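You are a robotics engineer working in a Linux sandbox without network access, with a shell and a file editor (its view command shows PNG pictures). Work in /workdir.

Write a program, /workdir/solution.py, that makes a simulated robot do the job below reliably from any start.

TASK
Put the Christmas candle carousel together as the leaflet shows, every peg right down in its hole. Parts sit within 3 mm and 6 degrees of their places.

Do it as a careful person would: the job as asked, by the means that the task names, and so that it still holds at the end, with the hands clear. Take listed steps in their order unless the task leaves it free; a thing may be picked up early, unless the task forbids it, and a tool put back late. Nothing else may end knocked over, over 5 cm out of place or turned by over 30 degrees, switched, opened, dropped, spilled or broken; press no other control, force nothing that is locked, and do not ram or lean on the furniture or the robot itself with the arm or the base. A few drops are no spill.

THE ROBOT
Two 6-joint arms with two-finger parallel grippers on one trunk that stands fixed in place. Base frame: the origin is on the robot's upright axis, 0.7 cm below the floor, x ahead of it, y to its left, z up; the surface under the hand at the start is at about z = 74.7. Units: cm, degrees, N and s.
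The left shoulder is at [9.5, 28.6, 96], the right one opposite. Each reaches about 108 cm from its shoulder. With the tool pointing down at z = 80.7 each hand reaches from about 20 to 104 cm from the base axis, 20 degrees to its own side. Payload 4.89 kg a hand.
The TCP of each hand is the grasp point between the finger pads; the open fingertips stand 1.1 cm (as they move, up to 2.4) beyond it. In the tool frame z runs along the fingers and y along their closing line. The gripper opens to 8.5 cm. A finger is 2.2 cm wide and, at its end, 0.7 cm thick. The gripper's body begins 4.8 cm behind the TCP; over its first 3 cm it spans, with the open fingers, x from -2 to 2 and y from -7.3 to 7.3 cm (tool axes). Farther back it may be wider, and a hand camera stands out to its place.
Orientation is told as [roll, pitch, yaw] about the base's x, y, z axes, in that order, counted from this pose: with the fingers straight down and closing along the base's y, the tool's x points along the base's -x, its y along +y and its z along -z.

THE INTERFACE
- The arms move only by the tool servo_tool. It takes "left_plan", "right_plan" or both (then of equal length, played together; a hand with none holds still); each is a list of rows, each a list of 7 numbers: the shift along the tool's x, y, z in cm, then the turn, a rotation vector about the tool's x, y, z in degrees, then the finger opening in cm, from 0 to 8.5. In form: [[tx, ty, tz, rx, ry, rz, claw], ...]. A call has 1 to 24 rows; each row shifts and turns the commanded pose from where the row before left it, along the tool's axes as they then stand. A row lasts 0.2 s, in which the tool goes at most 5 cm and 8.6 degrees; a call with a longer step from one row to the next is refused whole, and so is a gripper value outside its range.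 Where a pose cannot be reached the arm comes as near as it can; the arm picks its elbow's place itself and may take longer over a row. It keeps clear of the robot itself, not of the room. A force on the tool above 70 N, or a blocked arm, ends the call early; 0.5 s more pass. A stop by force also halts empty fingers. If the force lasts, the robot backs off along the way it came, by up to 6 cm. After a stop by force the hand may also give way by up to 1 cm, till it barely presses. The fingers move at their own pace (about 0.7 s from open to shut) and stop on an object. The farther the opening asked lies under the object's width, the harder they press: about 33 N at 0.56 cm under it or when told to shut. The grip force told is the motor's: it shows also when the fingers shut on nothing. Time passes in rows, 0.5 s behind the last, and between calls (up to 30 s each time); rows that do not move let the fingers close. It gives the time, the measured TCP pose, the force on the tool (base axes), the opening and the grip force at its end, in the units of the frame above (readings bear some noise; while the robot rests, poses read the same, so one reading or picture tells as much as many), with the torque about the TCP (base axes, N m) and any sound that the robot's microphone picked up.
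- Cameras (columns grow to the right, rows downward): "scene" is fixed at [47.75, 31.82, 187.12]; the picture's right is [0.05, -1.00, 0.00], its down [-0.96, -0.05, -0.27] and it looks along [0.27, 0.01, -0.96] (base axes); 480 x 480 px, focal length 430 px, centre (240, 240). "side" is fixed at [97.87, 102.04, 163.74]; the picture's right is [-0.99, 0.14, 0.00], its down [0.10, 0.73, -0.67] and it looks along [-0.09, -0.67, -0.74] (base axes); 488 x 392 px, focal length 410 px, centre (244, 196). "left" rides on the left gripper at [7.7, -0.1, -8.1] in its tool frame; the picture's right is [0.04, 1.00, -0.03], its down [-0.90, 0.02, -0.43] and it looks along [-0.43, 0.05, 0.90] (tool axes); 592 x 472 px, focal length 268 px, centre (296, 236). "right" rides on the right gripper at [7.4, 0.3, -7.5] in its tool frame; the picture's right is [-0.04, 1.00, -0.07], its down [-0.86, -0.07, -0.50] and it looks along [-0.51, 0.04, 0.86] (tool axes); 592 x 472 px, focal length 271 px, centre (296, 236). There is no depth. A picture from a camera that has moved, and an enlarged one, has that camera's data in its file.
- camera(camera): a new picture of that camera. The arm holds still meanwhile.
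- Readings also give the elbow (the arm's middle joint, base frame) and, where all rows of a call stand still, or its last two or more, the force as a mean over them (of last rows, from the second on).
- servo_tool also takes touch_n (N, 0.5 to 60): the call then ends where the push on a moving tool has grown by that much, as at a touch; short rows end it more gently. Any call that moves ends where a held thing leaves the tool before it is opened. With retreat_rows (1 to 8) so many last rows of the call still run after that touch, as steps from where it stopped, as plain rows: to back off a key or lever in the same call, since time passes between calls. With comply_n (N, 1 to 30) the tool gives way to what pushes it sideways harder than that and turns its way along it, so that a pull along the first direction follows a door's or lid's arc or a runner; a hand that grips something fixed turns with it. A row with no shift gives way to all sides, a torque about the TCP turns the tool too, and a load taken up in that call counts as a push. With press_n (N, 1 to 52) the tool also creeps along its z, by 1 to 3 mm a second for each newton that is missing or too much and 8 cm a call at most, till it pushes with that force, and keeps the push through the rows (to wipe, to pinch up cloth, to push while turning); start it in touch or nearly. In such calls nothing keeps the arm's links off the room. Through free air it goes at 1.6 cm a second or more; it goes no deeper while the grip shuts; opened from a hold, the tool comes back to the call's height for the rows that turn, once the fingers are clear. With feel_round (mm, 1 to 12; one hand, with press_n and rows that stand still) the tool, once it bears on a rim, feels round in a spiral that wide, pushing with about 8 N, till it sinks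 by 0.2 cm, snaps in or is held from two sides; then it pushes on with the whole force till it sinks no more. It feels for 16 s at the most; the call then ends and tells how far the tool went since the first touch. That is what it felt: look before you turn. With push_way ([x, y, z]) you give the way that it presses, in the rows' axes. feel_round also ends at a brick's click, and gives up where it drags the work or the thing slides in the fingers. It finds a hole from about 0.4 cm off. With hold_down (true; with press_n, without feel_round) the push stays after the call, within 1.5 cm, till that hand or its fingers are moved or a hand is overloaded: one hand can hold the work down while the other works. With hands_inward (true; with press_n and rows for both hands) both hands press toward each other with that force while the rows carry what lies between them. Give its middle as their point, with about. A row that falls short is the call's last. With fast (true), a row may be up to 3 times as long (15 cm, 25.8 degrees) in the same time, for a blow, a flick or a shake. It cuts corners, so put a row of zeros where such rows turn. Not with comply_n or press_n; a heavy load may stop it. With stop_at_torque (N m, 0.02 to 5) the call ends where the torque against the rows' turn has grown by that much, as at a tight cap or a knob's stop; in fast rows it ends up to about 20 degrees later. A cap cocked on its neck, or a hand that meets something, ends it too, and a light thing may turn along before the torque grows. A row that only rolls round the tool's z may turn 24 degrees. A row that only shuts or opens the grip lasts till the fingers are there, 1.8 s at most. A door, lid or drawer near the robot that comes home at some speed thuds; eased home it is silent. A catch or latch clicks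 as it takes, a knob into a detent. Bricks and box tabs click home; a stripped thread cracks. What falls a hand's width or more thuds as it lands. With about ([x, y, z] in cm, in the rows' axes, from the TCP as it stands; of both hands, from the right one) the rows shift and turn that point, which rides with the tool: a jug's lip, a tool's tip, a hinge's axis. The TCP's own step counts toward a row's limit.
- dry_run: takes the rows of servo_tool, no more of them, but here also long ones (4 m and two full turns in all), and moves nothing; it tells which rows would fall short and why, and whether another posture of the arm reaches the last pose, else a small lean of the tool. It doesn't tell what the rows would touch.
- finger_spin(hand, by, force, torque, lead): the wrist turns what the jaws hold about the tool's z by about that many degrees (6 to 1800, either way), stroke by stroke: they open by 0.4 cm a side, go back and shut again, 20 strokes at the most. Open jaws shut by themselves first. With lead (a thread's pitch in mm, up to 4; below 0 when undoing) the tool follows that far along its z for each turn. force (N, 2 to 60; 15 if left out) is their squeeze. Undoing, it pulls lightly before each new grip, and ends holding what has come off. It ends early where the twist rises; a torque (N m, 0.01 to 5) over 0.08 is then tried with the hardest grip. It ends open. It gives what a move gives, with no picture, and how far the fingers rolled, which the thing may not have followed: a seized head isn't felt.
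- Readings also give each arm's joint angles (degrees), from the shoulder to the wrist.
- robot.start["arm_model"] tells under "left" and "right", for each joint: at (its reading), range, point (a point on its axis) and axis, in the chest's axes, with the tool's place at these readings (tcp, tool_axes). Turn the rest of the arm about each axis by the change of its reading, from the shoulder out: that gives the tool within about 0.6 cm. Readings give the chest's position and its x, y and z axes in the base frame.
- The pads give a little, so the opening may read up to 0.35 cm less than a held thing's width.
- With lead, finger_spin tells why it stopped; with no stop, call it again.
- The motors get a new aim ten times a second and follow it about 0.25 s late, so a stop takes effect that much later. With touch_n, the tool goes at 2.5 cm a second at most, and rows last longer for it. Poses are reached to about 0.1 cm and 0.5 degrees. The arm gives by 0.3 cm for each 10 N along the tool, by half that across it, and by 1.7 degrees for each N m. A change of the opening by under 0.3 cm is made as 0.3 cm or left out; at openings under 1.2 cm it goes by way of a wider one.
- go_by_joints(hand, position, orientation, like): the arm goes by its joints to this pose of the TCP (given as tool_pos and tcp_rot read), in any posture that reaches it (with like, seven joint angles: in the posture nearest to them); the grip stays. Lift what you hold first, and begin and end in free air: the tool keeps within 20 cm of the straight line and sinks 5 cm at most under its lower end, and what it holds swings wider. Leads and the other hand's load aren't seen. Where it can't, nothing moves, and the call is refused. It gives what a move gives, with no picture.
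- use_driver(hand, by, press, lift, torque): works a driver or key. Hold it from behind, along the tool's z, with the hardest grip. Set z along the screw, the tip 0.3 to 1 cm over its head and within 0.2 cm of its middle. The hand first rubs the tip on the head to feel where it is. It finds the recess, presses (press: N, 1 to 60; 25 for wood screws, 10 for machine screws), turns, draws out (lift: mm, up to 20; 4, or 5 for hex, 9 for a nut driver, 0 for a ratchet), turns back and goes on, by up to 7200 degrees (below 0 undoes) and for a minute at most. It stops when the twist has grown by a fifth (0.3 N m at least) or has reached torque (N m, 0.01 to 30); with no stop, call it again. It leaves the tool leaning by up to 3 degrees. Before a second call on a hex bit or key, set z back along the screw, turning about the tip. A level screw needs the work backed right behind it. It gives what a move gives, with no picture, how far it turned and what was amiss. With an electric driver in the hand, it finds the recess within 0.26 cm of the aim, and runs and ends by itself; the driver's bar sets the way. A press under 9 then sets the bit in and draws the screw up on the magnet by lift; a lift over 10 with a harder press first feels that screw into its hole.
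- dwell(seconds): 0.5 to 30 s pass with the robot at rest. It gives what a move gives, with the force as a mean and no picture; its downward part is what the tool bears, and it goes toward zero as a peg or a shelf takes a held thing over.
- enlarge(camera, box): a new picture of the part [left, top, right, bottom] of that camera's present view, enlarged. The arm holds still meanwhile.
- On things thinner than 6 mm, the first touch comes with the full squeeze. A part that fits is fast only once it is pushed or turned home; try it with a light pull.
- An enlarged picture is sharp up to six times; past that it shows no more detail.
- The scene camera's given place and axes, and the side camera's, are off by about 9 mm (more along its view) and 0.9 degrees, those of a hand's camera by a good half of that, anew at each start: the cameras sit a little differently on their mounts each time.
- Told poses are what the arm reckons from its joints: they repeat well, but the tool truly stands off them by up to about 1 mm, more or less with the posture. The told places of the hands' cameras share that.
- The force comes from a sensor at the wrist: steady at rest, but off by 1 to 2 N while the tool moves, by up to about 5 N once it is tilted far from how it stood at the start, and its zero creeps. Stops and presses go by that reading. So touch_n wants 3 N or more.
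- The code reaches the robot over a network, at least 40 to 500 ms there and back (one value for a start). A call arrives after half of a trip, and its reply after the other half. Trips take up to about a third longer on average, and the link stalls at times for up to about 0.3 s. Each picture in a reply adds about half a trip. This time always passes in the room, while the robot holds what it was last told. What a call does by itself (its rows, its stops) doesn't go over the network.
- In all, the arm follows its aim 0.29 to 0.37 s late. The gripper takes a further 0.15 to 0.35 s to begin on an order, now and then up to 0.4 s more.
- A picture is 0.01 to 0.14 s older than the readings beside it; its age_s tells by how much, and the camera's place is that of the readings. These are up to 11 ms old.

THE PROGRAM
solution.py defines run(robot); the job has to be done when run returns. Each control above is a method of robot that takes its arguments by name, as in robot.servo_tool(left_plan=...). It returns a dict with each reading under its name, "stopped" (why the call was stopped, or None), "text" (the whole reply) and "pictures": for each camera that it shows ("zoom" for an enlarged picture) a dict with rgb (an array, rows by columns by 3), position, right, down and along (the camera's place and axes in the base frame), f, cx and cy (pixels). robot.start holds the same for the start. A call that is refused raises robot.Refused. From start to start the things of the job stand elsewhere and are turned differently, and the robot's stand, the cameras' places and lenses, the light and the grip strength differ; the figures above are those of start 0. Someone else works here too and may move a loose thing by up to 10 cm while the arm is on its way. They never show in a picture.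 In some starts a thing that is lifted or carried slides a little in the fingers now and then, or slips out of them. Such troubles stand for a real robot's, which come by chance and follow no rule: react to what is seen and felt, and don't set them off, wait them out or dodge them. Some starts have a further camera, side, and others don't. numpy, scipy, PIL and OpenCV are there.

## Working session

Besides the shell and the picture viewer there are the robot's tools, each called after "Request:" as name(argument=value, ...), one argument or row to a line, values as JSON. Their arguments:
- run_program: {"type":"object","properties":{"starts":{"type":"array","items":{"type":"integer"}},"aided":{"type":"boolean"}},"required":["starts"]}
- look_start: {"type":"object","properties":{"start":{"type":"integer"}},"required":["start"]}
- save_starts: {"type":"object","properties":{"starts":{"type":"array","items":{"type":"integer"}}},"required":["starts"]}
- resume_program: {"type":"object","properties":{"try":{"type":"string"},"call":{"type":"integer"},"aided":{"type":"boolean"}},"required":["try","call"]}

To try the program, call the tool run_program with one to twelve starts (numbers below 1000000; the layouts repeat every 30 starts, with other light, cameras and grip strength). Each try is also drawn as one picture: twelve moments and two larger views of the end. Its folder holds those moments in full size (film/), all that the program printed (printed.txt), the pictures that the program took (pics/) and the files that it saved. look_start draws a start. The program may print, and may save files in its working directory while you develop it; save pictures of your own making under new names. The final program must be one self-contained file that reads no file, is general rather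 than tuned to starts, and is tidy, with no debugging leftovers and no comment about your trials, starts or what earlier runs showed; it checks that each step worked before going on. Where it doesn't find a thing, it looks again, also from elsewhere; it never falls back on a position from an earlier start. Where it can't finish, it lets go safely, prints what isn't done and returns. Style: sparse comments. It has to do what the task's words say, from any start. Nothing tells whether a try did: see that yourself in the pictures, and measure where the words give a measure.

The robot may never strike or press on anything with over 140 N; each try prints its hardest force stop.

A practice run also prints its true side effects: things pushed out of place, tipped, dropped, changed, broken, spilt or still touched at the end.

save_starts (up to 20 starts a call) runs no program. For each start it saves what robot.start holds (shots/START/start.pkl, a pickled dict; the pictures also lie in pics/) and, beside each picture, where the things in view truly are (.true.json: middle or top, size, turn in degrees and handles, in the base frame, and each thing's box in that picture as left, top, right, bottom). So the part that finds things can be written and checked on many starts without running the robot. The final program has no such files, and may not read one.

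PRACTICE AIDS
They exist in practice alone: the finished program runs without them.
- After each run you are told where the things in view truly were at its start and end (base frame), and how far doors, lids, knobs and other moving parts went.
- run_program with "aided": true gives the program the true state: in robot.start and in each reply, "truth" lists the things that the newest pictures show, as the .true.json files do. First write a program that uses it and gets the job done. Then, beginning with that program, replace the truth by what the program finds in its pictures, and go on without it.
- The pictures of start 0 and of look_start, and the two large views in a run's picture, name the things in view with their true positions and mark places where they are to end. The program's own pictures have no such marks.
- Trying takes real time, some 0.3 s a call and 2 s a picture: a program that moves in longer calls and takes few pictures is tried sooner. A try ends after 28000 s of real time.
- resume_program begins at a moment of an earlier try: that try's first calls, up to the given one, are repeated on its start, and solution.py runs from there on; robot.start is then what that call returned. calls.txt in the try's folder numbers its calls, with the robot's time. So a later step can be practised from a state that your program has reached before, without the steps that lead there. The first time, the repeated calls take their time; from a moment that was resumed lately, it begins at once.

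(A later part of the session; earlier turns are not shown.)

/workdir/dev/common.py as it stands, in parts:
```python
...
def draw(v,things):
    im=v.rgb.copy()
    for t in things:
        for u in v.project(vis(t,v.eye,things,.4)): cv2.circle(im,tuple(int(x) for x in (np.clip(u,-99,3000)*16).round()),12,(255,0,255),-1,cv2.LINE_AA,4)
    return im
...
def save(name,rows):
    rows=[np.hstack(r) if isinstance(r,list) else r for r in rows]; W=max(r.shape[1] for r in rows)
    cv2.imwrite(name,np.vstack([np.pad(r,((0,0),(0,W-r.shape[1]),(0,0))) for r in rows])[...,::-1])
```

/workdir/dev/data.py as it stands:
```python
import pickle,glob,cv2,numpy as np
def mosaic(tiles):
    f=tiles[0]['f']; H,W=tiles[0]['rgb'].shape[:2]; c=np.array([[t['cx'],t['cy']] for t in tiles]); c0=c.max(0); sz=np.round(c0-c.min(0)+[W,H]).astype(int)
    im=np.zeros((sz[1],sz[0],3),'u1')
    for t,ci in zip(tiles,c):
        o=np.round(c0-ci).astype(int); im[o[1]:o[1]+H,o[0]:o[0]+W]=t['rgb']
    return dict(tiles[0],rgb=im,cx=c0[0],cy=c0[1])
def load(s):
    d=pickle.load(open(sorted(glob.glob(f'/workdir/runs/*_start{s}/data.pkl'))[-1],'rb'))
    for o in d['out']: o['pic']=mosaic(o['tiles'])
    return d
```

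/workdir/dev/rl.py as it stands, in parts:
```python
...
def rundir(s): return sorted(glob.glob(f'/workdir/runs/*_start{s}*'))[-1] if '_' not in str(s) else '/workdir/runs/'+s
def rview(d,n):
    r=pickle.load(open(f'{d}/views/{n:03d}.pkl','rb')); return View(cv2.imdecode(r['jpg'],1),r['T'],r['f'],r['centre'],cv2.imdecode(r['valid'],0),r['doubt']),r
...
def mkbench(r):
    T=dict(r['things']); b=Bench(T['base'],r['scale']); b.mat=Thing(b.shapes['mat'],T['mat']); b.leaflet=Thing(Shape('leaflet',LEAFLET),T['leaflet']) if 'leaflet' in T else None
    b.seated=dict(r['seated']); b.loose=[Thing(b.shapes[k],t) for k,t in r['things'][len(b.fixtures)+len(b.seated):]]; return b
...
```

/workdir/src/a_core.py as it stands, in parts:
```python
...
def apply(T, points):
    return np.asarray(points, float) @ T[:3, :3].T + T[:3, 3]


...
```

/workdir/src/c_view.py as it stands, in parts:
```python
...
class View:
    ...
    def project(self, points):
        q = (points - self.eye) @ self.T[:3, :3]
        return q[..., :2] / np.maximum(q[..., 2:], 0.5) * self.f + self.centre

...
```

```bash
cd /workdir && cat src/f_plan.py src/g_bench.py; cat dev/log.py dev/sum.py build.sh
```

```text
# ---------------------------------------------------------------- choosing grips

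# Where each part is held: the lowest height for a fingertip, the band that the pads bear on, and its width.
BANDS = {"turntable": [(12.6, 10.4, 16.4, 0.56), (6.5, 5, 9.75, 1.33)], "pillar": [(8.4, 9.1, 11.04, 1.5)],
         "tree": [(1.27, 1.54, 2.43, 2.38)], "holder": [(1.62, 1.7, 2.685, 1.91)], "candle": [(3.2, 3, 5.66, 1.34)],
         "roof": [(1.2, 1.3, 2.4, 2.68)], "fan": [(2.75, 2.85, 3.87, 1.5)]}
# Further bands, good only for shifting a part.
HANDLES = {"turntable": [(0.2, 1.21, 1.82, 6.54)], "pillar": [(4.4, 5, 7, 1.44)], "candle": [(0, 0.3, 3.7, 1.34)],
           "tree": [(0.2, 1.54, 2.43, 2.38), (-1.35, 0.3, 0.96, 0.76)], "holder": [(-1.35, 0.2, 0.96, 0.76), (-0.7, 0.2, 0.96, 0.76)]}
# For parts that are not round: the turn after which they look the same, and the sides from which they are gripped.
SYMMETRY = {"roof": (90, (22.5, 67.5)), "fan": (36, (0, 12, 24))}


class Grip:
    """A pose of the tool in a part's frame."""

    def __init__(self, T, width, contact, cost):
        self.T, self.width, self.contact, self.cost = T, width, contact, cost


@lru_cache(maxsize=None)
def grips(shape, shifting):
    """The best grips at each lean of the tool against the part's axis, with the fingertips more or less far past it."""
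    found, sides = [], (0,) if shape.kind in ROUND else SYMMETRY[shape.kind][1]
    bands, surface = BANDS[shape.kind] + HANDLES.get(shape.kind, []) * shifting, np.vstack([shape.points, shape.skin])
    for (floor, low, high, width), lean in itertools.product(np.multiply(bands, shape.scale), range(-175, 181, 5)):
        R, band = turn([0, lean, 0]) @ DOWNWARD, np.outer(np.arange(low, high, 0.05), UP)
        tips = grid(np.arange(-2.4, 2.5, 0.1), [0], floor + 1.1 * abs(R[0, 2]) + np.array([0, 0.5, 1.5]))
        x, _, z = np.moveaxis((band - tips[:, None]) @ R, -1, 0)
        touching = (abs(x) < 0.95) & (-3.6 < z) & (z < -0.15)
        contact = touching.sum(1) * 0.05
        off_middle = abs((x * touching).sum(1)) / (touching.sum(1) + 1e-6)
        cost = 3 * (1 - np.minimum(contact / min(high - low, 2), 1)) + 0.5 * off_middle + 0.1 * (tips[:, 2] - floor)
        past = tips[:, 0] * np.sign(R[0, 2]) + 1.1 * abs(R[2, 2])
        cost = np.where(contact > 0.45, cost + np.maximum(1.1 - past, 0), np.inf)
        for i in {np.where(past < most, cost, np.inf).argmin() for most in (0.55, 0.75, 1, 1.3, 9)}:
            T = pose(tips[i] - R[:, 2] * fingertip(width), R)
            pieces = gripper(round(width * 10)).pieces[:4] + gripper(round((width + ROOM_TO_TAKE) * 10)).pieces[4:]
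            if np.isfinite(cost[i]) and not any(p.contains(apply(inverse(T), surface), 0.8 if k > 3 else -0.08) for k, p in enumerate(pieces)):
                found += [Grip(spun(a) @ T, width, contact[i], cost[i]) for a in sides]
    return found


def alike(shape, T):
    """Poses in which the part fills the same space as in T."""
    if shape.kind not in ROUND:
        return np.array([T @ spun(a) for a in range(0, 360, SYMMETRY[shape.kind][0])])
    poses = np.array([T @ spun(bearing(T[2]) + a) for a in range(0, 360, 10)])
    return np.concatenate([poses, poses @ shape.flip]) if shape.kind == "pillar" else poses


def awkwardness(arm, poses, grip):
    """What each tool pose costs the arm, obstacles aside; inf where it can't be had."""
    angles, spare, joints = arm.posture(poses)
    spare = np.minimum(spare, arm.posture(shifted(poses, UP * 7))[1])
    tilt = angle(poses[:, :3, 2], -UP)
    possible = (spare > 0.65) & (tilt < 76) & (abs(angles[:, 1:]) < (70, 66, 165)).all(1)
    possible &= (abs(poses[:, 2, 1]) * (grip.contact + 0.8) < 0.45) & (norm((joints[:, 1] - arm.shoulder)[:, :2]) > 24)
    return np.where(possible, (tilt / 35) ** 2 + (angles[:, 3] / 200) ** 2 + 0.2 * np.maximum(3 - spare, 0), np.inf)


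def best_pose(arm, terrain, poses, grip, room):
    """The cost of the best of the tool poses that can be reached from above, and its number."""
    costs = awkwardness(arm, poses, grip)
    crowding = np.zeros(len(poses))
    for lift in (0, 10, 13, 16):
        lifted = shifted(poses, UP * lift)
        i = np.flatnonzero(np.isfinite(costs) & ((lift == 0) | (arm.posture(lifted)[1] < 0.6)))
        if len(i):
            gaps = terrain.gaps(arm.body(arm.within_reach(lifted[i], inverse(grip.T)[:3, 3]), grip.width + room))
            crowding[i] = np.maximum(crowding[i], np.array([np.inf, 9, 3.5, 1, 0.25, 0])[(gaps > 0.12).sum(1)])
    costs += crowding
    return costs.min(), costs.argmin()


def easiest(arm, terrain, poses, room):
    """Of the poses for the held part, the one that is easiest to bring about, or None."""
    grip = Grip(inverse(arm.held.T), arm.width, 0, 0)
    cost, k = best_pose(arm, terrain, poses @ grip.T, grip, room) if len(poses) else (np.inf, 0)
    return poses[k] if np.isfinite(cost) else None


def best_moves(arm, shape, sources, targets):
    """For each source and target, both a pose and its terrain: the cost of that move, the grip and the pose it refers to."""
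    sites, options = sources + targets, grips(shape, targets[0] is sources[0])
    ends = [alike(shape, T) for T, _ in sites]
    least = np.array([[awkwardness(arm, poses @ grip.T, grip).min() for grip in options] for poses in ends])

    @lru_cache(maxsize=None)
    def end_cost(e, g):
        room = ROOM_TO_TAKE if e < len(sources) else ROOM_TO_LEAVE
        return best_pose(arm, sites[e][1], ends[e] @ options[g].T, options[g], room)

    costs, moves = np.full((len(sources), len(targets)), np.inf), {}
    for i, j in np.ndindex(costs.shape):
        bounds = least[i] + least[len(sources) + j] + [grip.cost for grip in options]
        for g in np.argsort(bounds):
            if bounds[g] >= costs[i, j]:
                break
            cost, k = end_cost(i, g)
            if cost < costs[i, j] and cost + end_cost(len(sources) + j, g)[0] + options[g].cost < costs[i, j]:
                costs[i, j] = cost + end_cost(len(sources) + j, g)[0] + options[g].cost
                moves[i, j] = options[g], ends[i][k]
    return costs, moves


# ---------------------------------------------------------------- what lies on the table

# The leaflet's steps: where on the base each kind of part goes, how high its foot ends, and how far it slides in.
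STEPS = {"turntable": (HOLES["turntable"], -1.01, 1.01), "pillar": (HOLES["pillar"], -0.96, 0.96),
         "tree": (HOLES["tree"], -0.96, 0.96), "holder": (HOLES["holder"], -0.96, 0.96),
         "candle": (HOLES["holder"], 0.41, 1.32), "roof": ([(0, 0)], 10.08, 5.56), "fan": ([(0, 0)], 13.7, 1.94)}
PLACES = [(kind, (*at, height)) for kind, (holes, height, _) in STEPS.items() for at in holes]
TELLTALES = {"roof": "red", "fan": "red", "turntable": "red", "tree": "green", "candle": "red", "holder": "brass", "pillar": "wood"}


class Bench:
    """The things on the table as last seen."""

    def __init__(self, board, scale):
        self.scale = scale
        self.shapes = {kind: Shape(kind, pieces, scale) for kind, pieces in SHAPES.items()}
        self.base = Thing(self.shapes["base"], board)
        self.mat = self.leaflet = None
        self.loose, self.seated, self.groups = [], {}, {}
        self.fresh = False

    @property
    def floor(self):
        return self.mat.T[2, 3] - 1.15 * self.scale

    @property
    def mounted(self):
        return [Thing(self.shapes[kind], self.base.T @ T) for (kind, _), T in self.seated.items()]

    @property
    def fixtures(self):
        return [t for t in (self.base, self.mat, self.leaflet) if t]

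    @property
    def things(self):
        return self.fixtures + self.mounted + self.loose

    @property
    def carousel(self):
        key = frozenset(self.seated)
        if key not in self.groups:
            self.groups = {key: joined([self.base] + self.mounted).shape}
        return Thing(self.groups[key], self.base.T)

    @property
    def open_places(self):
        return [place for place in PLACES if place not in self.seated]

    def seat(self, place):
        return pose(np.multiply(place[1], self.scale))

    def find_mat(self, views):
        centres = self.base.T[:3, 3] + RANDOM.uniform([-17, -17, -1.4], [17, 17, -1.2], (150000, 3))
        guesses = level_guesses(centres, RANDOM.uniform(0, 360, len(centres)))
        found = search(self.shapes["mat"], guesses, views, [], self.base.T[2, 3] - 5, play=FLAT)
        if not found:
            raise Setback("the mat is not found")
        self.mat = found[0]

    def find_leaflet(self, views):
        centres = apply(self.mat.T, RANDOM.uniform([-60, -55, 12.2], [30, -18, 12.4], (120000, 3)))
        guesses = level_guesses(centres, bearing(self.mat.T[:3, 0]) + RANDOM.normal(0, 20, len(centres)))
        found = search(Shape("leaflet", LEAFLET), guesses, views, [], self.floor - 1, play=FLAT)
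        self.leaflet = found[0] if found else self.leaflet

    def find_base(self, views, others=()):
        """Follows the base, also if it has been shifted."""
        carousel, others = self.carousel, [*others, *self.loose]
        fit(carousel, views, others, play=(2, 2, 0.5, 3, 3, 5))
        if carousel.support < 0.4:
            centres = self.base.centre + RANDOM.uniform([-14, -14, 0], [14, 14, 0], (60000, 3))
            guesses = level_guesses(centres, bearing(self.base.T[:3, 0]) + RANDOM.uniform(-45, 45, len(centres)))
            for base in climb(self.base.shape, guesses, views, 4, True):
                other = Thing(carousel.shape, base.T)
                carousel = other if fit(other, views, others) > carousel.mark else carousel
        if carousel.support < 0.25:
            raise Setback("the base is not found")
        self.base.T = levelled(carousel.T) if angle(carousel.axis, UP) < 1 else carousel.T

    def find_parts(self, views):
        """Keeps the parts that still show where they were, looks for the others, and tells seated from loose."""
        parts = self.mounted + self.loose
        for part in parts:
            fit(part, views, self.fixtures + parts, play=FREE if part in self.loose else (0.1, 0.1, 0.3, 2, 2, 25))
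        parts = [p for p in parts if (p.mark > 0.5 if p in self.loose else p.support > 0.25 or p.shown < 0.4)]
        space = apply(self.mat.T, grid(np.arange(-62, 62, 0.5), np.arange(-36, 32, 0.5), np.arange(-0.5, 5, 0.8)))
        levels = self.floor + np.array([0, 0, 1.15, 1.15, 1.35, 3.07]) * self.scale
        for kind, colour in TELLTALES.items():
            missing = len(STEPS[kind][0]) - sum(part.kind == kind for part in parts)
            if missing:
                free = space[Terrain(self.fixtures[2:] + [p for p in parts if p.T[2, 3] < self.floor + 9], 0).height(space) == 0]
                guesses = colour_guesses(self.shapes[kind], colour, views, free, levels, 300000 if kind == "pillar" else 50000)
                parts += search(self.shapes[kind], guesses, views, self.fixtures + parts, self.floor, missing)
        self.loose, self.seated, self.fresh = [], {}, True
        for part in parts:
            place = next((place for place in self.open_places if self.holds(place, part)), None)
            if place:
                spin = bearing((inverse(self.base.T) @ part.T)[:3, 0]) * (part.kind == "fan")
                self.seated[place] = self.seat(place) @ spun(spin)
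            else:
                self.loose.append(part)

    def holds(self, place, part):
        ideal = Thing(part.shape, self.base.T @ self.seat(place))
        tilt = angle(ideal.axis, part.axis)
        return place[0] == part.kind and norm(ideal.centre - part.centre) < 0.55 and (tilt < 8 or part.kind == "pillar" and tilt > 172)

    def on_base(self, part):
        return abs(apply(inverse(self.base.T), part.points)[:, :2]).max(1).min() < 8.2 * self.scale

    def free_spots(self, top, avoid=()):
        """Points on the mat and the bare table, and the room round each."""
        plan = grid(np.arange(-64, 64, 0.5), np.arange(-32, 32, 0.5), [-1.15])
        points = apply(self.mat.T, plan)
        tints = unit(top.look_up(cv2.medianBlur(top.rgb, 9), points))
        points[:, 2] = Terrain([*self.things, *avoid], self.floor).height(points)
        low = (points[:, 2] < self.floor + 0.05) & (top.look_up(top.valid, points) > 0)
        table = low & (norm(tints - np.median(tints[low & (abs(plan[:, :2]) < (46, 17)).all(1)], 0)) < 0.07)
        mat = abs(points[:, 2] - self.mat.T[2, 3]) < 0.05
        return points, sum(ndimage.distance_transform_edt(np.pad(level.reshape(256, 128), 1), 0.5) for level in (table, mat))[1:-1, 1:-1].ravel()

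    def check(self, views, hand):
        """Makes sure that whatever the views show well is still where it was."""
        things = self.things
        for thing in things:
            if thing.kind in TELLTALES or thing is self.base:
                twin = Thing(thing.shape, thing.T)
                fit(twin, views, [t for t in things if t is not thing] + [hand], (0.3,), (0.15, 0.15, 0.15, 1, 1, 1))
                if twin.shown > 0.6 and twin.support < 0.15:
                    raise Setback(f"the {thing.kind} is no longer where it was")




# ======== dev logging
import time as _t, pickle as _p, os as _os, traceback as _tb, sys as _sys
np.set_printoptions(suppress=True,linewidth=200,precision=2)
_S=dict(n=0,t=0,v=0,f=None,t0=_t.time(),depth=0,truth=None,recent=[])
def _log(*a):
    if _S['f'] is None: _S['f']=open('log.txt','w')
    print('[%d %.0f %.0f]'%(_S['n'],_S['t'],_t.time()-_S['t0']),*a,file=_S['f'],flush=True)
class _R:
    def __init__(s,r): s._r=r; s.start=r.start; s.Refused=r.Refused
    def __getattr__(s,name):
        def f(**k):
            o=getattr(s._r,name)(**k); _S['n']+=1; _S['t']=o.get('time_s') or _S['t']
            if o.get('truth'): _S['truth']=o['truth']
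            if name=='servo_tool' and (o['stopped'] or len(k)>1): _log('   servo',{a:b for a,b in k.items() if 'plan' not in a},(o['stopped'] or '')[:18],'F',o[list(k)[0][:-4]+'ft_force'],'w',o[list(k)[0][:-4]+'width'])
            if o.get('stopped') and o['stopped'][30:60] not in _S.setdefault('said',set()): _S['said'].add(o['stopped'][30:60]); _log('   FULL',o['stopped'])
            _S['last']=o.get('text')
            return o
        return f
def _d(x):
    if isinstance(x,Thing): return '%s@%s t%.0f'%(x.kind,x.centre.round(1),angle(x.axis,UP))
    if isinstance(x,Grip): return 'grip(lean %.0f c%.1f cost%.1f)'%(angle(x.T[:3,2],-UP),x.contact,x.cost)
    if isinstance(x,(bool,np.bool_,str,type(None))): return str(x)
    return ''
def _wrap(cls,name,after=None):
    old=getattr(cls,name)
    def f(self,*a,**k):
        _log(name,*[_d(x) for x in a])
        try: r=old(self,*a,**k)
        except Setback as e:
            if not hasattr(e,'told'): e.told=1; _log('!! SETBACK',e,_S['last'].replace('\n',' ') if 'short' in str(e) else '')
            raise
        if after: after(self,r,*a)
        return r
    setattr(cls,name,f)
_shoot=Camera.shoot
def _sh(self,*a,**k):
    v=_shoot(self,*a,**k); _S['v']+=1; _os.makedirs('views',exist_ok=True); n=_S['v']; _S['recent']=[x for x in _S['recent'][-20:]]+[(v.rgb,n)]
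    j=_S['job']; b=j.bench
    _p.dump(dict(jpg=cv2.imencode('.jpg',v.rgb,[cv2.IMWRITE_JPEG_QUALITY,97,cv2.IMWRITE_JPEG_SAMPLING_FACTOR,cv2.IMWRITE_JPEG_SAMPLING_FACTOR_444])[1],valid=cv2.imencode('.png',v.valid)[1],T=v.T,f=v.f,centre=v.centre,doubt=v.doubt,cam=self.name,error=self.error,call=_S['n'],tool=j.arm.tool,width=j.arm.width,truth=_S['truth'],
       scale=b and b.scale,things=b and [(t.kind,t.T) for t in b.things],seated=b and b.seated,held=j.arm.held and (j.arm.held.kind,j.arm.held.T)),open('views/%03d.pkl'%n,'wb'))
    return v
Camera.shoot=_sh
def _ids(views): return [next((n for r,n in _S['recent'] if r is v.rgb),0) for v in views]
def _fitlog(name):
    old=globals()[name]
    def f(thing,views,*a,**k):
        who=_sys._getframe(1).f_code.co_name; T0=thing.T; c0=thing.centre; r=old(thing,views,*a,**k)
        if who in('take','measure','get_acquainted','find_base','aligned','examine','find_held') or (who=='check' and thing.shown>.3 and thing.support<.3):
            _log('   fit',who,thing.kind,_ids(views),'d',thing.centre-c0,offset(T0,thing.T)[3:].round(1),'sup %.2f shown %.2f'%(thing.support,thing.shown))
            _p.dump((_S['n'],who,thing.kind,thing.T,_ids(views),[v.T for v in views]),open('fits.pkl','ab'))
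        return r
    globals()[name]=f
_fitlog('fit'); _fitlog('refit')
_wrap(Bench,'find_parts',lambda s,r,V:(_log('   views',_ids(V),'scale %.3f'%s.scale,_d(s.base),'mat z %.2f'%s.mat.T[2,3],'seated',len(s.seated),'loose',len(s.loose),'; '.join('%s m%.2f'%(_d(t),t.mark) for t in s.loose)),_p.dump(dict(scale=s.scale,ids=_ids(V),Ts=[v.T for v in V],things=[(t.kind,t.T) for t in s.things],seated=s.seated),open('survey%d.pkl'%_S['n'],'wb'))))
_wrap(Job,'take',lambda s,r,*a:_log('   -> lean %.0f'%angle(s.arm.held.T[:3,2],-UP),'w',s.arm.width,'q',s.arm.posture(s.arm.tool)[0].round()))
_wrap(Job,'press_in',lambda s,r,seat,*a:_log('   ->',r,'off',(inverse(s.bench.base.T)@s.arm.tool@s.arm.held.T)[:3,3]-seat[:3,3],'q',s.arm.posture(s.arm.tool)[0].round()))
for _n in ('survey','move_base','regrip','set_down','park'):
    if hasattr(Job,_n): _wrap(Job,_n)
_wrap(Arm,'seize',lambda s,r,*a:_log('   ',s.side,'w',s.width,'F',s.force))
_init=Job.__init__
def _ji(s,r): _S['job']=s; _init(s,r)
Job.__init__=_ji
_run=run
def run(robot):
    _p.dump({k:v for k,v in robot.start.items()},open('start.pkl','wb'))
    try: _run(_R(robot))
    except Exception: _log(_tb.format_exc()); print(_tb.format_exc()[-400:])
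    _log('end cpu %.0f'%_t.process_time())
import sys,glob,re
for d in sorted(glob.glob(f'/workdir/runs/{sys.argv[1]}_*')):
    print('=====',d.split('/')[-1]); out=[]
    for l in open(d+'/log.txt'):
        m=re.match(r'\[(\d+) (\d+) \d+\] (.*)',l)
        if not m: out.append('\n'+l.rstrip()[:160]); continue
        n,t,x=m.groups(); x=x.strip()
        if x.startswith('take'): out.append(' |%s %s%s'%(n,x[5:9],x.split()[-1] if x.split()[-1][0]=='t' else x.split()[-2]))
        elif x.startswith('-> lean'): out.append('L'+x.split()[2])
        elif x.startswith('-> True'):
            v=[float(a) for a in re.search(r'\[(.*?)\]',x).group(1).split()]; out.append('+' if max(map(abs,v))<.16 else '+%s'%v)
        elif x.startswith('-> False'): out.append('-')
        elif x.startswith('!!'): out.append('\n  !!%s%s'%(n,x[10:400]))
        elif x.startswith('views'): out.append(' S(%s)'%re.search(r'seated (\d+ loose \d+)',x).group(1).replace(' loose ','+'))
        elif x.split()[0] in('regrip','set_down','park','winkle','shove'): out.append(' '+x.split()[0])
        elif x.startswith('end'): out.append(' END %ss'%t)
    print(''.join(out))
#!/bin/sh
cd /workdir; cat src/*.py > solution.py; [ "$1" = final ] || cat dev/log.py $@ >> solution.py; python3 -c "import solution"; wc -l solution.py
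```

```bash
cd /workdir && for s in 60 76 82; do echo == $s; grep -n "take fan" runs/014_start$s/log.txt | head -1; awk '/take fan/{c++} c==1' runs/014_start$s/log.txt | cut -c1-200 | head -50; done
```

```text
== 60
301:[410 718 1092] take fan@[106.6  59.1  78.4] t1 
[410 718 1092] take fan@[106.6  59.1  78.4] t1 
[414 723 1098]    fit examine fan [126, 127] d [-0.    0.02 -0.09] [-0.1 -0.3 -0.1] sup 0.80 shown 1.28
== 76
322:[425 643 1026] take fan@[112.   50.1  78.1] t0 
[425 643 1026] take fan@[112.   50.1  78.1] t0 
[429 648 1034]    fit examine fan [128, 129] d [ 0.03 -0.02 -0.02] [-0.3  0.1 -0. ] sup 0.73 shown 1.89
[429 648 1034]    fit check tree [128, 129] d [ 0.02 -0.03 -0.04] [0.1 0.  0. ] sup 0.26 shown 0.38
== 82
323:[441 626 1038] take fan@[109.8  58.6  77.9] t1 
[441 626 1038] take fan@[109.8  58.6  77.9] t1 
[445 630 1043]    fit examine fan [128, 129] d [-0.01  0.01  0.01] [-0.2 -0.1 -0.1] sup 0.82 shown 1.48
```

```bash
cd /workdir && ls runs/014_start60 runs/014_start60/film; cat dev/rl.py; du -sh runs; df -h . | tail -1
```

```text
runs/014_start60:
calls.txt
film
film.png
fits.pkl
log.txt
pics
printed.txt
solution.py
start.pkl
survey1047.pkl
survey394.pkl
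survey517.pkl
survey55.pkl
survey623.pkl
survey729.pkl
survey835.pkl
survey941.pkl
views

runs/014_start60/film:
00_0s.png
01_50s.png
02_109s.png
03_178s.png
04_284s.png
05_393s.png
06_609s.png
07_798s.png
08_982s.png
09_1213s.png
10_1419s.png
11_1749s.png
from common import *
def rundir(s): return sorted(glob.glob(f'/workdir/runs/*_start{s}*'))[-1] if '_' not in str(s) else '/workdir/runs/'+s
def rview(d,n):
    r=pickle.load(open(f'{d}/views/{n:03d}.pkl','rb')); return View(cv2.imdecode(r['jpg'],1),r['T'],r['f'],r['centre'],cv2.imdecode(r['valid'],0),r['doubt']),r
def fits(d):
    f=open(d+'/fits.pkl','rb'); L=[]
    while 1:
        try: L.append(pickle.load(f))
        except EOFError: return L
def mkbench(r):
    T=dict(r['things']); b=Bench(T['base'],r['scale']); b.mat=Thing(b.shapes['mat'],T['mat']); b.leaflet=Thing(Shape('leaflet',LEAFLET),T['leaflet']) if 'leaflet' in T else None
    b.seated=dict(r['seated']); b.loose=[Thing(b.shapes[k],t) for k,t in r['things'][len(b.fixtures)+len(b.seated):]]; return b
class RB:
    def __init__(s,d): s.start=pickle.load(open(d+'/start.pkl','rb'))
if __name__=='__main__':
    d=rundir(sys.argv[1]); F=fits(d); ims=[]; W=int(os.environ.get('W',592))
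    for n in map(int,sys.argv[2:]):
        v,r=rview(d,n); b=mkbench(r); hand=Thing(gripper(round(r['width']*10)),r['tool']); things=b.things+([hand] if r['cam']!='left' else [])
        if r['held']: things.append(Thing(b.shapes[r['held'][0]],r['tool']@r['held'][1]))
        for call,who,kind,T,ids,Ts in F:
            if n in ids and who!='aligned' and who!='check':
                v=v.moved(Ts[ids.index(n)])
                if kind=='group':
                    D=T@inverse(b.base.T)
                    for t in [things[0]]+things[len(b.fixtures):len(b.fixtures)+len(b.seated)]: t.T=D@t.T
                else: min([t for t in things if t.kind==kind],key=lambda t:norm(t.T[:3,3]-T[:3,3])).T=T
        im=draw(v,things) if not os.environ.get('RAW') else v.rgb.copy()
        if r['cam']=='right': im=im[::-1,::-1].copy()
        im=cv2.resize(im,(W,W*im.shape[0]//im.shape[1]),interpolation=cv2.INTER_AREA); cv2.putText(im,str(n),(4,16),0,.5,(255,0,255),1); ims.append(im)
    H=max(i.shape[0] for i in ims); ims=[np.pad(i,((0,H-i.shape[0]),(0,0),(0,0))) for i in ims]; c=int(os.environ.get('C',3))
    save('v/a.png',[ims[i:i+c] for i in range(0,len(ims),c)])
2.4G	runs
/dev/vda        252G  4.1G   78G   6% /
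```

```bash
cd /workdir && sed -n 270,375p runs/014_start60/log.txt | cut -c1-170
```

```text
[347 633 947]    fit take candle [111] d [ 0.02 -0.02 -0.01] [-0.  -0.1  0. ] sup 0.61 shown 0.90
[349 637 950]    servo {'touch_n': 6}  F [0.3, -0.2, 0.1] w 2.96
[349 637 950] seize candle@[61.9  4.7 79.1] t0 
[350 640 957]     left w 1.4 F [ 0.5 -0.4  0.5]
[350 640 957]    -> lean 5 w 1.4 q [-22.   5.  -0.  -1.]
[353 644 965]    fit measure group [112] d [0.04 0.07 0.  ] [ 0.  0. -0.] sup 0.74 shown 0.39
[353 644 965]    fit aligned group [113] d [-0.04  0.06 -0.01] [ 0.  0. -0.] sup 0.72 shown 0.80
[353 644 965]    fit find_held candle [112, 113] d [ 0.09  0.04 -0.04] [-0.2 -0.2  0. ] sup 0.82 shown 1.04
[353 644 965] press_in   
[355 649 974]    servo {'touch_n': 6} stopped in row 10  F [0.6, -0.5, 0.8] w 1.4
[355 649 974]    -> True off [-0.04 -0.02 -0.15] q [-1.  5.  1.  7.]
[356 650 979] survey
[394 682 1027]    fit find_base group [114, 115, 116, 117, 118, 119, 120] d [-0.02 -0.    0.06] [ 0.1  0.2 -0.1] sup 0.66 shown 6.45
[394 682 1027] find_parts 
[394 682 1028]    views [114, 115, 116, 117, 118, 119, 120] scale 1.036 base@[80.  30.3 76.9] t0 mat z 75.88 seated 17 loose 2 roof@[80.5 58.2 76.9] t10 m0.67; fan@[106.6
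[394 682 1028] move_base
[394 682 1029] take roof@[80.5 58.2 76.9] t10 
[398 693 1040]    fit examine roof [121, 122] d [ 0.01 -0.02 -0.01] [ 0.7 -0.3  0.1] sup 0.72 shown 1.89
[400 697 1044]    fit take roof [121, 122, 123] d [-0.03  0.03 -0.01] [-0.3  0.   0. ] sup 0.76 shown 2.75
[400 697 1044]    fit take roof [123] d [ 0.    0.02 -0.04] [ 0. -0.  0.] sup 0.86 shown 0.86
[402 700 1047]    servo {'touch_n': 6}  F [0.5, -0.5, 0.4] w 4.36
[402 700 1047] seize roof@[80.4 58.2 76.9] t10 
[403 703 1053]     left w 2.56 F [-0.6 -0.7  1.1]
[403 703 1053]    -> lean 0 w 2.56 q [26.  3. -9. 40.]
[406 707 1064]    fit measure group [124] d [-0.03  0.03 -0.01] [ 0. -0.  0.] sup 0.71 shown 0.30
[406 707 1064]    fit aligned group [125] d [-0.04  0.03 -0.08] [0. 0. 0.] sup 0.77 shown 0.86
[406 707 1064]    fit find_held roof [124, 125] d [-0.01  0.05  0.06] [-0.8  0.1 -0. ] sup 0.71 shown 1.38
[406 707 1064] press_in   
[408 713 1075]    servo {'touch_n': 6}  F [0.7, -0.6, -0.3] w 2.56
[409 717 1087]    servo {'touch_n': 6} stopped in row 13  F [0.2, -0.3, 1.1] w 2.56
[409 717 1087]    -> True off [-0.08  0.01 -0.01] q [  1.  -0.   1. -11.]
[410 718 1092] take fan@[106.6  59.1  78.4] t1 
[414 723 1098]    fit examine fan [126, 127] d [-0.    0.02 -0.09] [-0.1 -0.3 -0.1] sup 0.80 shown 1.28
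[416 726 1102]    fit take fan [126, 127, 128] d [-0.    0.01 -0.02] [0. 0. 0.] sup 0.77 shown 2.21
[416 726 1102]    fit take fan [128] d [-0.05 -0.    0.02] [0.1 0.1 0.1] sup 0.75 shown 0.93
[418 730 1105]    servo {'touch_n': 6}  F [0.7, 0.2, -0.4] w 3.2
[418 730 1105] seize fan@[106.6  59.1  78.3] t1 
[419 732 1110]     left w 1.56 F [ 0.7  0.4 -0.9]
[419 732 1110]    -> lean 30 w 1.56 q [19. 30. -6. -9.]
[422 736 1120]    fit measure group [129] d [ 0.01 -0.08 -0.01] [-0.  -0.   0.2] sup 0.79 shown 0.37
[422 736 1120]    fit aligned group [130] d [-0.06  0.06 -0.05] [ 0.  0. -0.] sup 0.76 shown 0.84
[422 736 1120]    fit find_held fan [129, 130] d [0.02 0.01 0.03] [ 0.3 -0.  -0. ] sup 0.76 shown 1.38
[422 736 1120] press_in   
[424 742 1131]    servo {'touch_n': 6} stopped in row 11  F [0.7, 0.8, 0.1] w 1.56
[425 744 1140]    servo {'touch_n': 20} stopped in row 6 ( F [0.8, 0.4, 0.0] w 1.56
[425 744 1140]    -> False off [-0.03 -0.02  0.56] q [ 1. 30.  1.  2.]
[429 747 1149]    fit measure group [131] d [ 0.03 -0.   -0.  ] [-0.  -0.  -0.1] sup 0.79 shown 0.36
[429 747 1149]    fit aligned group [132] d [-0.08  0.08 -0.04] [ 0.  0. -0.] sup 0.76 shown 0.84
[429 747 1149]    fit find_held fan [131, 132] d [ 0.02  0.   -0.02] [-0.1 -0.  -0.1] sup 0.76 shown 1.38
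[429 747 1149] press_in   
[431 752 1160]    servo {'touch_n': 6} stopped in row 11  F [0.7, 0.3, 0.0] w 1.56
[432 754 1169]    servo {'touch_n': 20} stopped in row 6 ( F [1.2, 0.8, 0.3] w 1.56
[434 757 1181]    servo {'touch_n': 6} stopped in row 5 ( F [1.4, 0.2, 0.2] w 1.56
[435 760 1189]    servo {'touch_n': 20} stopped in row 6 ( F [1.2, 0.3, 0.7] w 1.56
[437 763 1201]    servo {'touch_n': 6} stopped in row 5 ( F [1.2, 0.6, 0.2] w 1.56
[438 765 1210]    servo {'touch_n': 20} stopped in row 6 ( F [1.0, 0.6, -0.5] w 1.56
[440 768 1222]    servo {'touch_n': 6} stopped in row 5 ( F [1.2, 0.7, 0.2] w 1.56
[441 770 1229]    servo {'touch_n': 20} stopped in row 6 ( F [1.5, 0.5, 1.0] w 1.56
[443 773 1241]    servo {'touch_n': 6} stopped in row 5 ( F [0.5, 0.3, -0.2] w 1.56
[444 775 1250]    servo {'touch_n': 20} stopped in row 6 ( F [1.0, 0.1, 0.2] w 1.56
[446 778 1261]    servo {'touch_n': 6} stopped in row 5 ( F [0.6, 0.3, -0.3] w 1.56
[447 780 1269]    servo {'touch_n': 20} stopped in row 6 ( F [1.0, 0.8, 0.4] w 1.56
[449 783 1281]    servo {'touch_n': 6} stopped in row 5 ( F [0.7, 0.1, 0.2] w 1.56
[450 785 1289]    servo {'touch_n': 20} stopped in row 6 ( F [0.6, 0.0, 0.8] w 1.56
[450 785 1289]    -> False off [ 0.01 -0.25  0.54] q [ 1. 31.  1.  2.]
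[454 788 1297]    fit measure group [133] d [-0.    0.01 -0.01] [-0.  -0.   0.1] sup 0.79 shown 0.37
[454 788 1297]    fit aligned group [134] d [-0.07  0.07 -0.04] [ 0.  0. -0.] sup 0.76 shown 0.84
[454 788 1298]    fit find_held fan [133, 134] d [-0.01 -0.01  0.  ] [-0.2  0.1 -0.3] sup 0.76 shown 1.38
[454 788 1298] press_in   
[456 793 1307]    servo {'touch_n': 6} stopped in row 11  F [0.9, 0.6, -0.3] w 1.56
[457 795 1316]    servo {'touch_n': 20} stopped in row 6 ( F [0.2, 0.3, -0.1] w 1.56
[459 798 1328]    servo {'touch_n': 6} stopped in row 5 ( F [1.4, 0.1, -0.2] w 1.56
[460 800 1336]    servo {'touch_n': 20} stopped in row 6 ( F [1.0, 0.0, 0.4] w 1.56
[462 803 1347]    servo {'touch_n': 6} stopped in row 5 ( F [0.7, 0.6, -0.3] w 1.56
[463 805 1355]    servo {'touch_n': 20} stopped in row 6 ( F [0.8, 0.4, 0.1] w 1.56
[465 808 1367]    servo {'touch_n': 6} stopped in row 5 ( F [0.9, 0.7, -0.1] w 1.56
[466 810 1377]    servo {'touch_n': 20} stopped in row 6 ( F [1.1, 0.7, 0.3] w 1.56
[468 814 1389]    servo {'touch_n': 6} stopped in row 5 ( F [0.8, 0.3, -0.5] w 1.56
[469 816 1397]    servo {'touch_n': 20} stopped in row 6 ( F [0.8, 0.6, 0.2] w 1.56
[471 818 1409]    servo {'touch_n': 6} stopped in row 5 ( F [0.4, 0.7, -0.6] w 1.56
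[472 821 1417]    servo {'touch_n': 20} stopped in row 6 ( F [1.3, 0.7, 0.2] w 1.56
[474 824 1429]    servo {'touch_n': 6} stopped in row 5 ( F [0.7, 0.2, -0.3] w 1.56
[475 826 1438]    servo {'touch_n': 20} stopped in row 6 ( F [1.1, 0.3, 0.5] w 1.56
[475 826 1438]    -> False off [ 0.14 -0.15  0.54] q [ 1. 30.  1.  2.]
[476 827 1443] set_down 
[478 834 1454]    servo {'touch_n': 4} stopped in row 10  F [1.2, 0.2, 0.2] w 1.56
[479 835 1458] survey
[517 867 1506]    fit find_base group [135, 136, 137, 138, 139, 140, 141] d [-0.01  0.04 -0.04] [ 0.   0.1 -0.2] sup 0.67 shown 6.48
[517 867 1506] find_parts 
[517 867 1507]    views [135, 136, 137, 138, 139, 140, 141] scale 1.036 base@[80.  30.3 76.8] t0 mat z 75.88 seated 18 loose 1 fan@[88.7 48.6 78.3] t0 m0.77
[517 867 1507] move_base
[517 867 1508] take fan@[88.7 48.6 78.3] t0 
[520 876 1517]    fit examine fan [142, 143] d [-0.04  0.02 -0.03] [-0.3  0.1  0. ] sup 0.84 shown 1.45
[522 879 1521]    fit take fan [142, 143, 144] d [ 0.01 -0.01  0.01] [ 0.1 -0.  -0. ] sup 0.84 shown 2.31
[522 879 1521]    fit take fan [144] d [-0.   -0.01  0.05] [ 0.3 -0.   0. ] sup 0.90 shown 0.86
[524 883 1524]    servo {'touch_n': 6}  F [0.5, -0.7, 0.8] w 3.12
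[524 883 1524] seize fan@[88.7 48.6 78.3] t0 
[525 885 1528]     left w 1.6 F [ 0.4 -0.9  0.9]
[525 885 1528]    -> lean 0 w 1.6 q [14.  0. -0. -7.]
[528 888 1537]    fit measure group [145] d [-0.04 -0.02 -0.01] [-0.   0.   0.1] sup 0.64 shown 0.32
[528 888 1537]    fit aligned group [146] d [-0.03  0.05  0.01] [ 0.  0. -0.] sup 0.78 shown 0.84
[528 888 1537]    fit find_held fan [145, 146] d [-0.02  0.02 -0.03] [-0.  -0.  -0.1] sup 0.79 shown 1.30
[528 888 1537] press_in   
[530 894 1546]    servo {'touch_n': 6} stopped in row 11  F [0.1, -0.7, 1.0] w 1.56
[531 896 1556]    servo {'touch_n': 20} stopped in row 6 ( F [0.3, -0.4, 1.5] w 1.56
[531 896 1556]    -> False off [-0.04 -0.02  0.55] q [1. 0. 0. 2.]
```

```bash
cd /workdir && for s in 60 76 82; do echo == $s; grep -m1 -o "scale [0-9.]*" runs/014_start$s/log.txt; awk '/take fan/{c++} c>=1' runs/014_start$s/log.txt | grep -e "-> False" | cut -c1-90 | head -8; done; RAW=1 W=700 C=2 python3 dev/rl.py 60 131 132 137 140; ls start0/pics v | head -60
```

```text
== 60
scale 1.036
[425 744 1140]    -> False off [-0.03 -0.02  0.56] q [ 1. 30.  1.  2.]
[450 785 1289]    -> False off [ 0.01 -0.25  0.54] q [ 1. 31.  1.  2.]
[475 826 1438]    -> False off [ 0.14 -0.15  0.54] q [ 1. 30.  1.  2.]
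[531 896 1556]    -> False off [-0.04 -0.02  0.55] q [1. 0. 0. 2.]
[556 937 1697]    -> False off [ 0.02 -0.16  0.51] q [1. 0. 0. 2.]
[581 977 1838]    -> False off [-0.02 -0.16  0.53] q [ 1.  1. -0.  2.]
[637 1049 1959]    -> False off [-0.05 -0.03  0.56] q [1. 0. 0. 2.]
[662 1089 2104]    -> False off [ 0.07 -0.09  0.55] q [1. 0. 0. 3.]
== 76
scale 0.963
[440 666 1069]    -> False off [ 0.01 -0.05  0.53] q [ 3. 46. -3. -2.]
[465 702 1201]    -> False off [ 0.18 -0.22  0.52] q [ 3. 46. -2. -2.]
[490 738 1326]    -> False off [ 0.09 -0.16  0.55] q [ 3. 46. -2. -2.]
[547 797 1430]    -> False off [ 0.04 -0.04  0.48] q [ 3.  0. -0. -2.]
[572 832 1554]    -> False off [ 0.12 -0.12  0.48] q [ 2.  0. -0. -2.]
[597 867 1678]    -> False off [ 0.14 -0.22  0.52] q [ 2.  0.  0. -2.]
[654 927 1780]    -> False off [ 0.07 -0.09  0.48] q [ 2.  1. -0. -2.]
[679 962 1909]    -> False off [ 0.07 -0.15  0.5 ] q [ 2.  0. -0. -2.]
== 82
scale 1.038
[456 648 1081]    -> False off [0.04 0.04 0.47] q [-2. 39. 11. 13.]
[481 682 1204]    -> False off [ 0.16 -0.06  0.49] q [-2. 39. 11. 13.]
[506 716 1328]    -> False off [ 0.14 -0.11  0.52] q [-2. 40. 10. 13.]
[565 770 1437]    -> False off [0.06 0.07 0.5 ] q [  2.   1.  -1. -11.]
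[590 803 1559]    -> False off [ 0.09 -0.07  0.54] q [  1.   1.  -0. -11.]
[615 836 1680]    -> False off [ 0.08 -0.17  0.55] q [  1.   0.   0. -10.]
[674 892 1781]    -> False off [0.08 0.04 0.5 ] q [  2.   0.  -1. -11.]
[699 925 1901]    -> False off [ 0.14 -0.16  0.54] q [  1.  -0.  -0. -11.]
start0/pics:
000_left.json
000_left.png
000_right.json
000_right.png
000_scene.json
000_scene.png
000_side.json
000_side.png

v:
a.png
b.png
d1.png
d18.png
d19.png
d3.png
d5.png
d7.png
d9.png
o00.png
o01.png
o02.png
o03.png
o04.png
o05.png
o06.png
o07.png
o08.png
o09.png
o10.png
o11.png
o12.png
o13.png
o14.png
o15.png
o16.png
o17.png
o18.png
o19.png
r0.png
r1.png
r2.png
s74.png
s76.png
s80.png
s87.png
sc0.png
sc1.png
sc2.png
sc3.png
```

View /workdir/v/a.png

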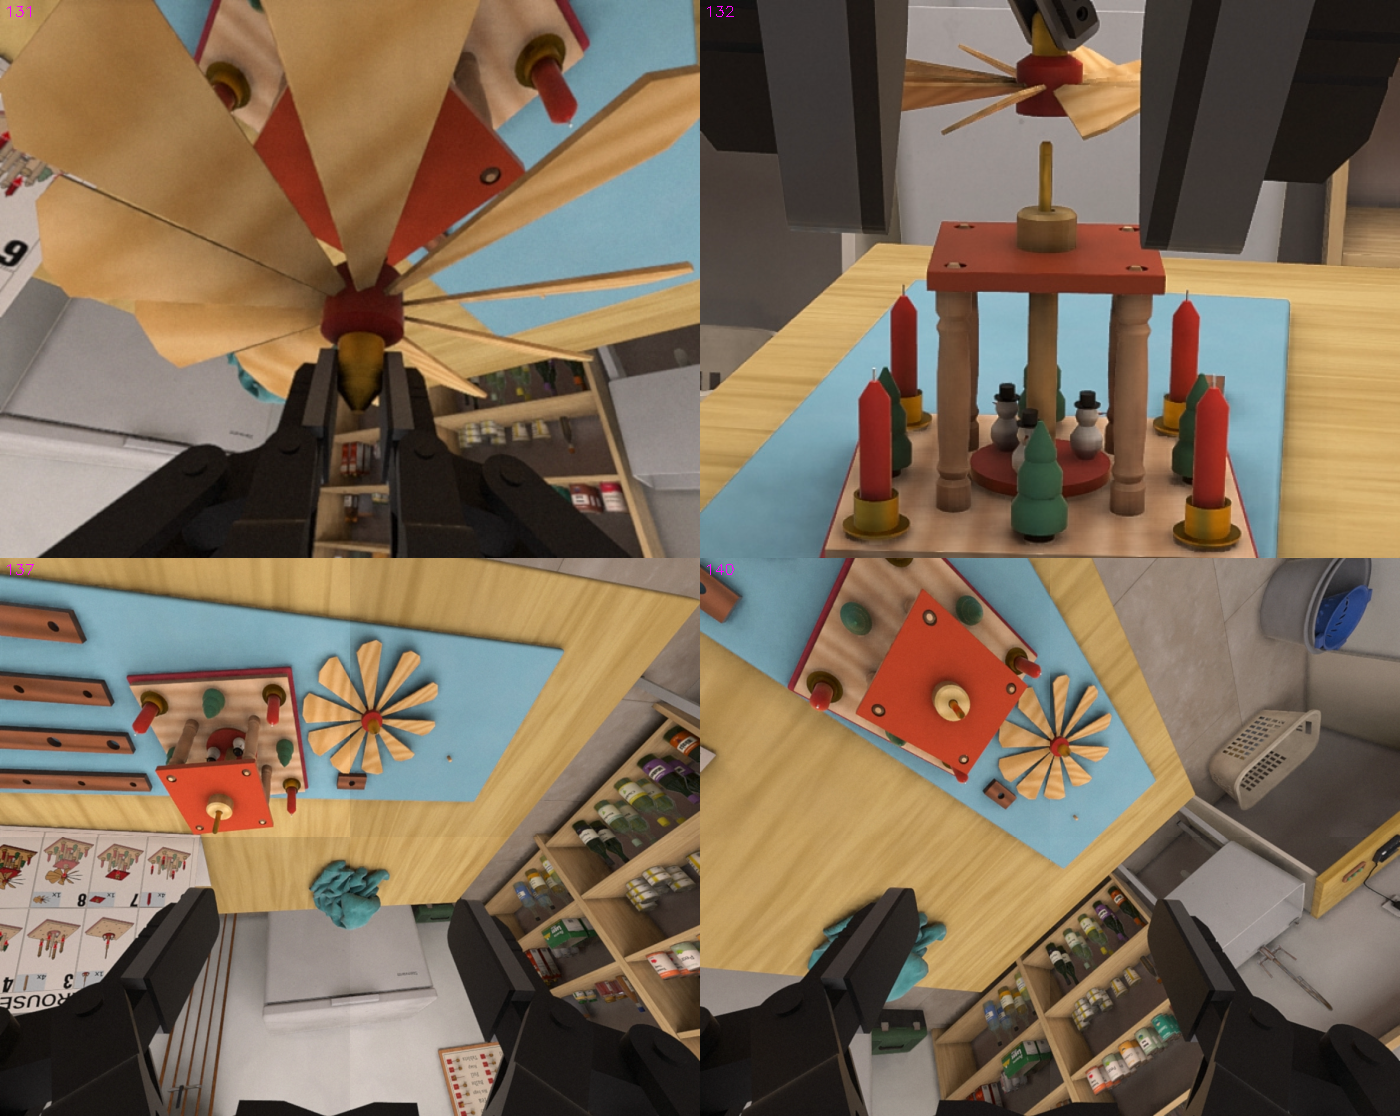

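```bash
cd /workdir && cat dev/common.py | head -40; cat > /tmp/a.py <<'E'
import sys; sys.path.insert(0,'/workdir/dev')
from rl import *
d=rundir(60)
ims=[]
for n in (136,137,138,139,140,141):
    v,r=rview(d,n); b=mkbench(r)
    print(n,v.rgb.shape,r['cam'])
    p=v.project(apply(b.mat.T,np.array([30.7,0,1])*b.scale)).astype(int)
    im=draw(v,[b.mat])
    if 40<p[0]<v.size[0]-40 and 40<p[1]<v.size[1]-40:
        for q in (v.rgb,im): ims.append(cv2.resize(q[p[1]-30:p[1]+30,p[0]-30:p[0]+30],(300,300),interpolation=cv2.INTER_CUBIC))
save('v/a.png',[ims])
E
python3 /tmp/a.py; ls pics | head
```

```text
import sys,time,glob,os; sys.path.insert(0,'/workdir/dev')
from data import *
for f in sorted(glob.glob('/workdir/src/*.py')): exec(compile(open(f).read(),f,'exec'))
np.set_printoptions(suppress=True,linewidth=200,precision=2)
COLOUR_NAMES.append('grey')
SS=[60,61,62,63,68,69,70,73,74,75,76,80,82,84,87]
NAMES={'wooden fir tree':'tree','carousel candle':'candle','candle holder':'holder','carousel pillar':'pillar','carousel roof':'roof','carousel base':'base','carousel fan':'fan','snowman turntable':'turntable'}
def mk(o):
    p=o['pic']; valid=np.zeros(p['rgb'].shape[:2],'u1'); valid[3:-3,3:-3]=1
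    if o['tag']=='survey': valid[550:,:380]=0; valid[570:,750:]=0
    return View(p['rgb'],camera_pose(p),p['f'],[p['cx']-.5,p['cy']-.5],valid)
def prep(s):
    d=load(s); sc=mk(d['out'][1]); h=find_holes(sc,77.5); B,k=board_guess(sc,h,77.5)
    e,B,k=calibrate([mk(o) for o in d['out'] if o['tag']=='cal'],B,k)[:3]
    V=[mk(d['out'][i]) for i in (3,5,7,9)]; V=[v.moved(v.T@e) for v in V]
    P,q=hole_sighting(sc,B)
    f=least_squares(lambda x:np.r_[(sc.moved(nudged(sc.T,x)).project(apply(B,P*k))-q).ravel()/.3,x/.7],np.zeros(6))
    d['e']=e
    return d,[sc.moved(nudged(sc.T,f.x))]+V,B,k
def vis(t,eye,others,sp=.25):
    X=t.outline(eye,sp)[0]
    for o in others:
        if o is not t: X=X[~o.hides(eye,X)]
    return X
def draw(v,things):
    im=v.rgb.copy()
    for t in things:
        for u in v.project(vis(t,v.eye,things,.4)): cv2.circle(im,tuple(int(x) for x in (np.clip(u,-99,3000)*16).round()),12,(255,0,255),-1,cv2.LINE_AA,4)
    return im
def crop(view,things,c,r,size=200,others=(),dots=True):
    R=swing(view.T[:3,2],c-view.eye)@view.T[:3,:3]; f=size/2/r*norm(c-view.eye); K=lambda f,c:np.array([[f,0,c[0]],[0,f,c[1]],[0,0,1]])
    im=cv2.warpPerspective(view.rgb,K(f,[size/2]*2)@R.T@view.T[:3,:3]@np.linalg.inv(K(view.f,view.centre)),(size,size),flags=cv2.INTER_CUBIC)
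    v=View(im,pose(view.eye,R),f,[size/2]*2)
    for t in things:
        for u in v.project(vis(t,view.eye,others)): cv2.circle(im,tuple(int(x) for x in (u*16).round()),12,(255,0,255),-1,cv2.LINE_AA,4)
    return im
def save(name,rows):
    rows=[np.hstack(r) if isinstance(r,list) else r for r in rows]; W=max(r.shape[1] for r in rows)
    cv2.imwrite(name,np.vstack([np.pad(r,((0,0),(0,W-r.shape[1]),(0,0))) for r in rows])[...,::-1])
136 (944, 1769, 3) right
137 (944, 1184, 3) left
138 (944, 1184, 3) left
139 (944, 1184, 3) left
140 (944, 1184, 3) left
141 (944, 1184, 3) left
```

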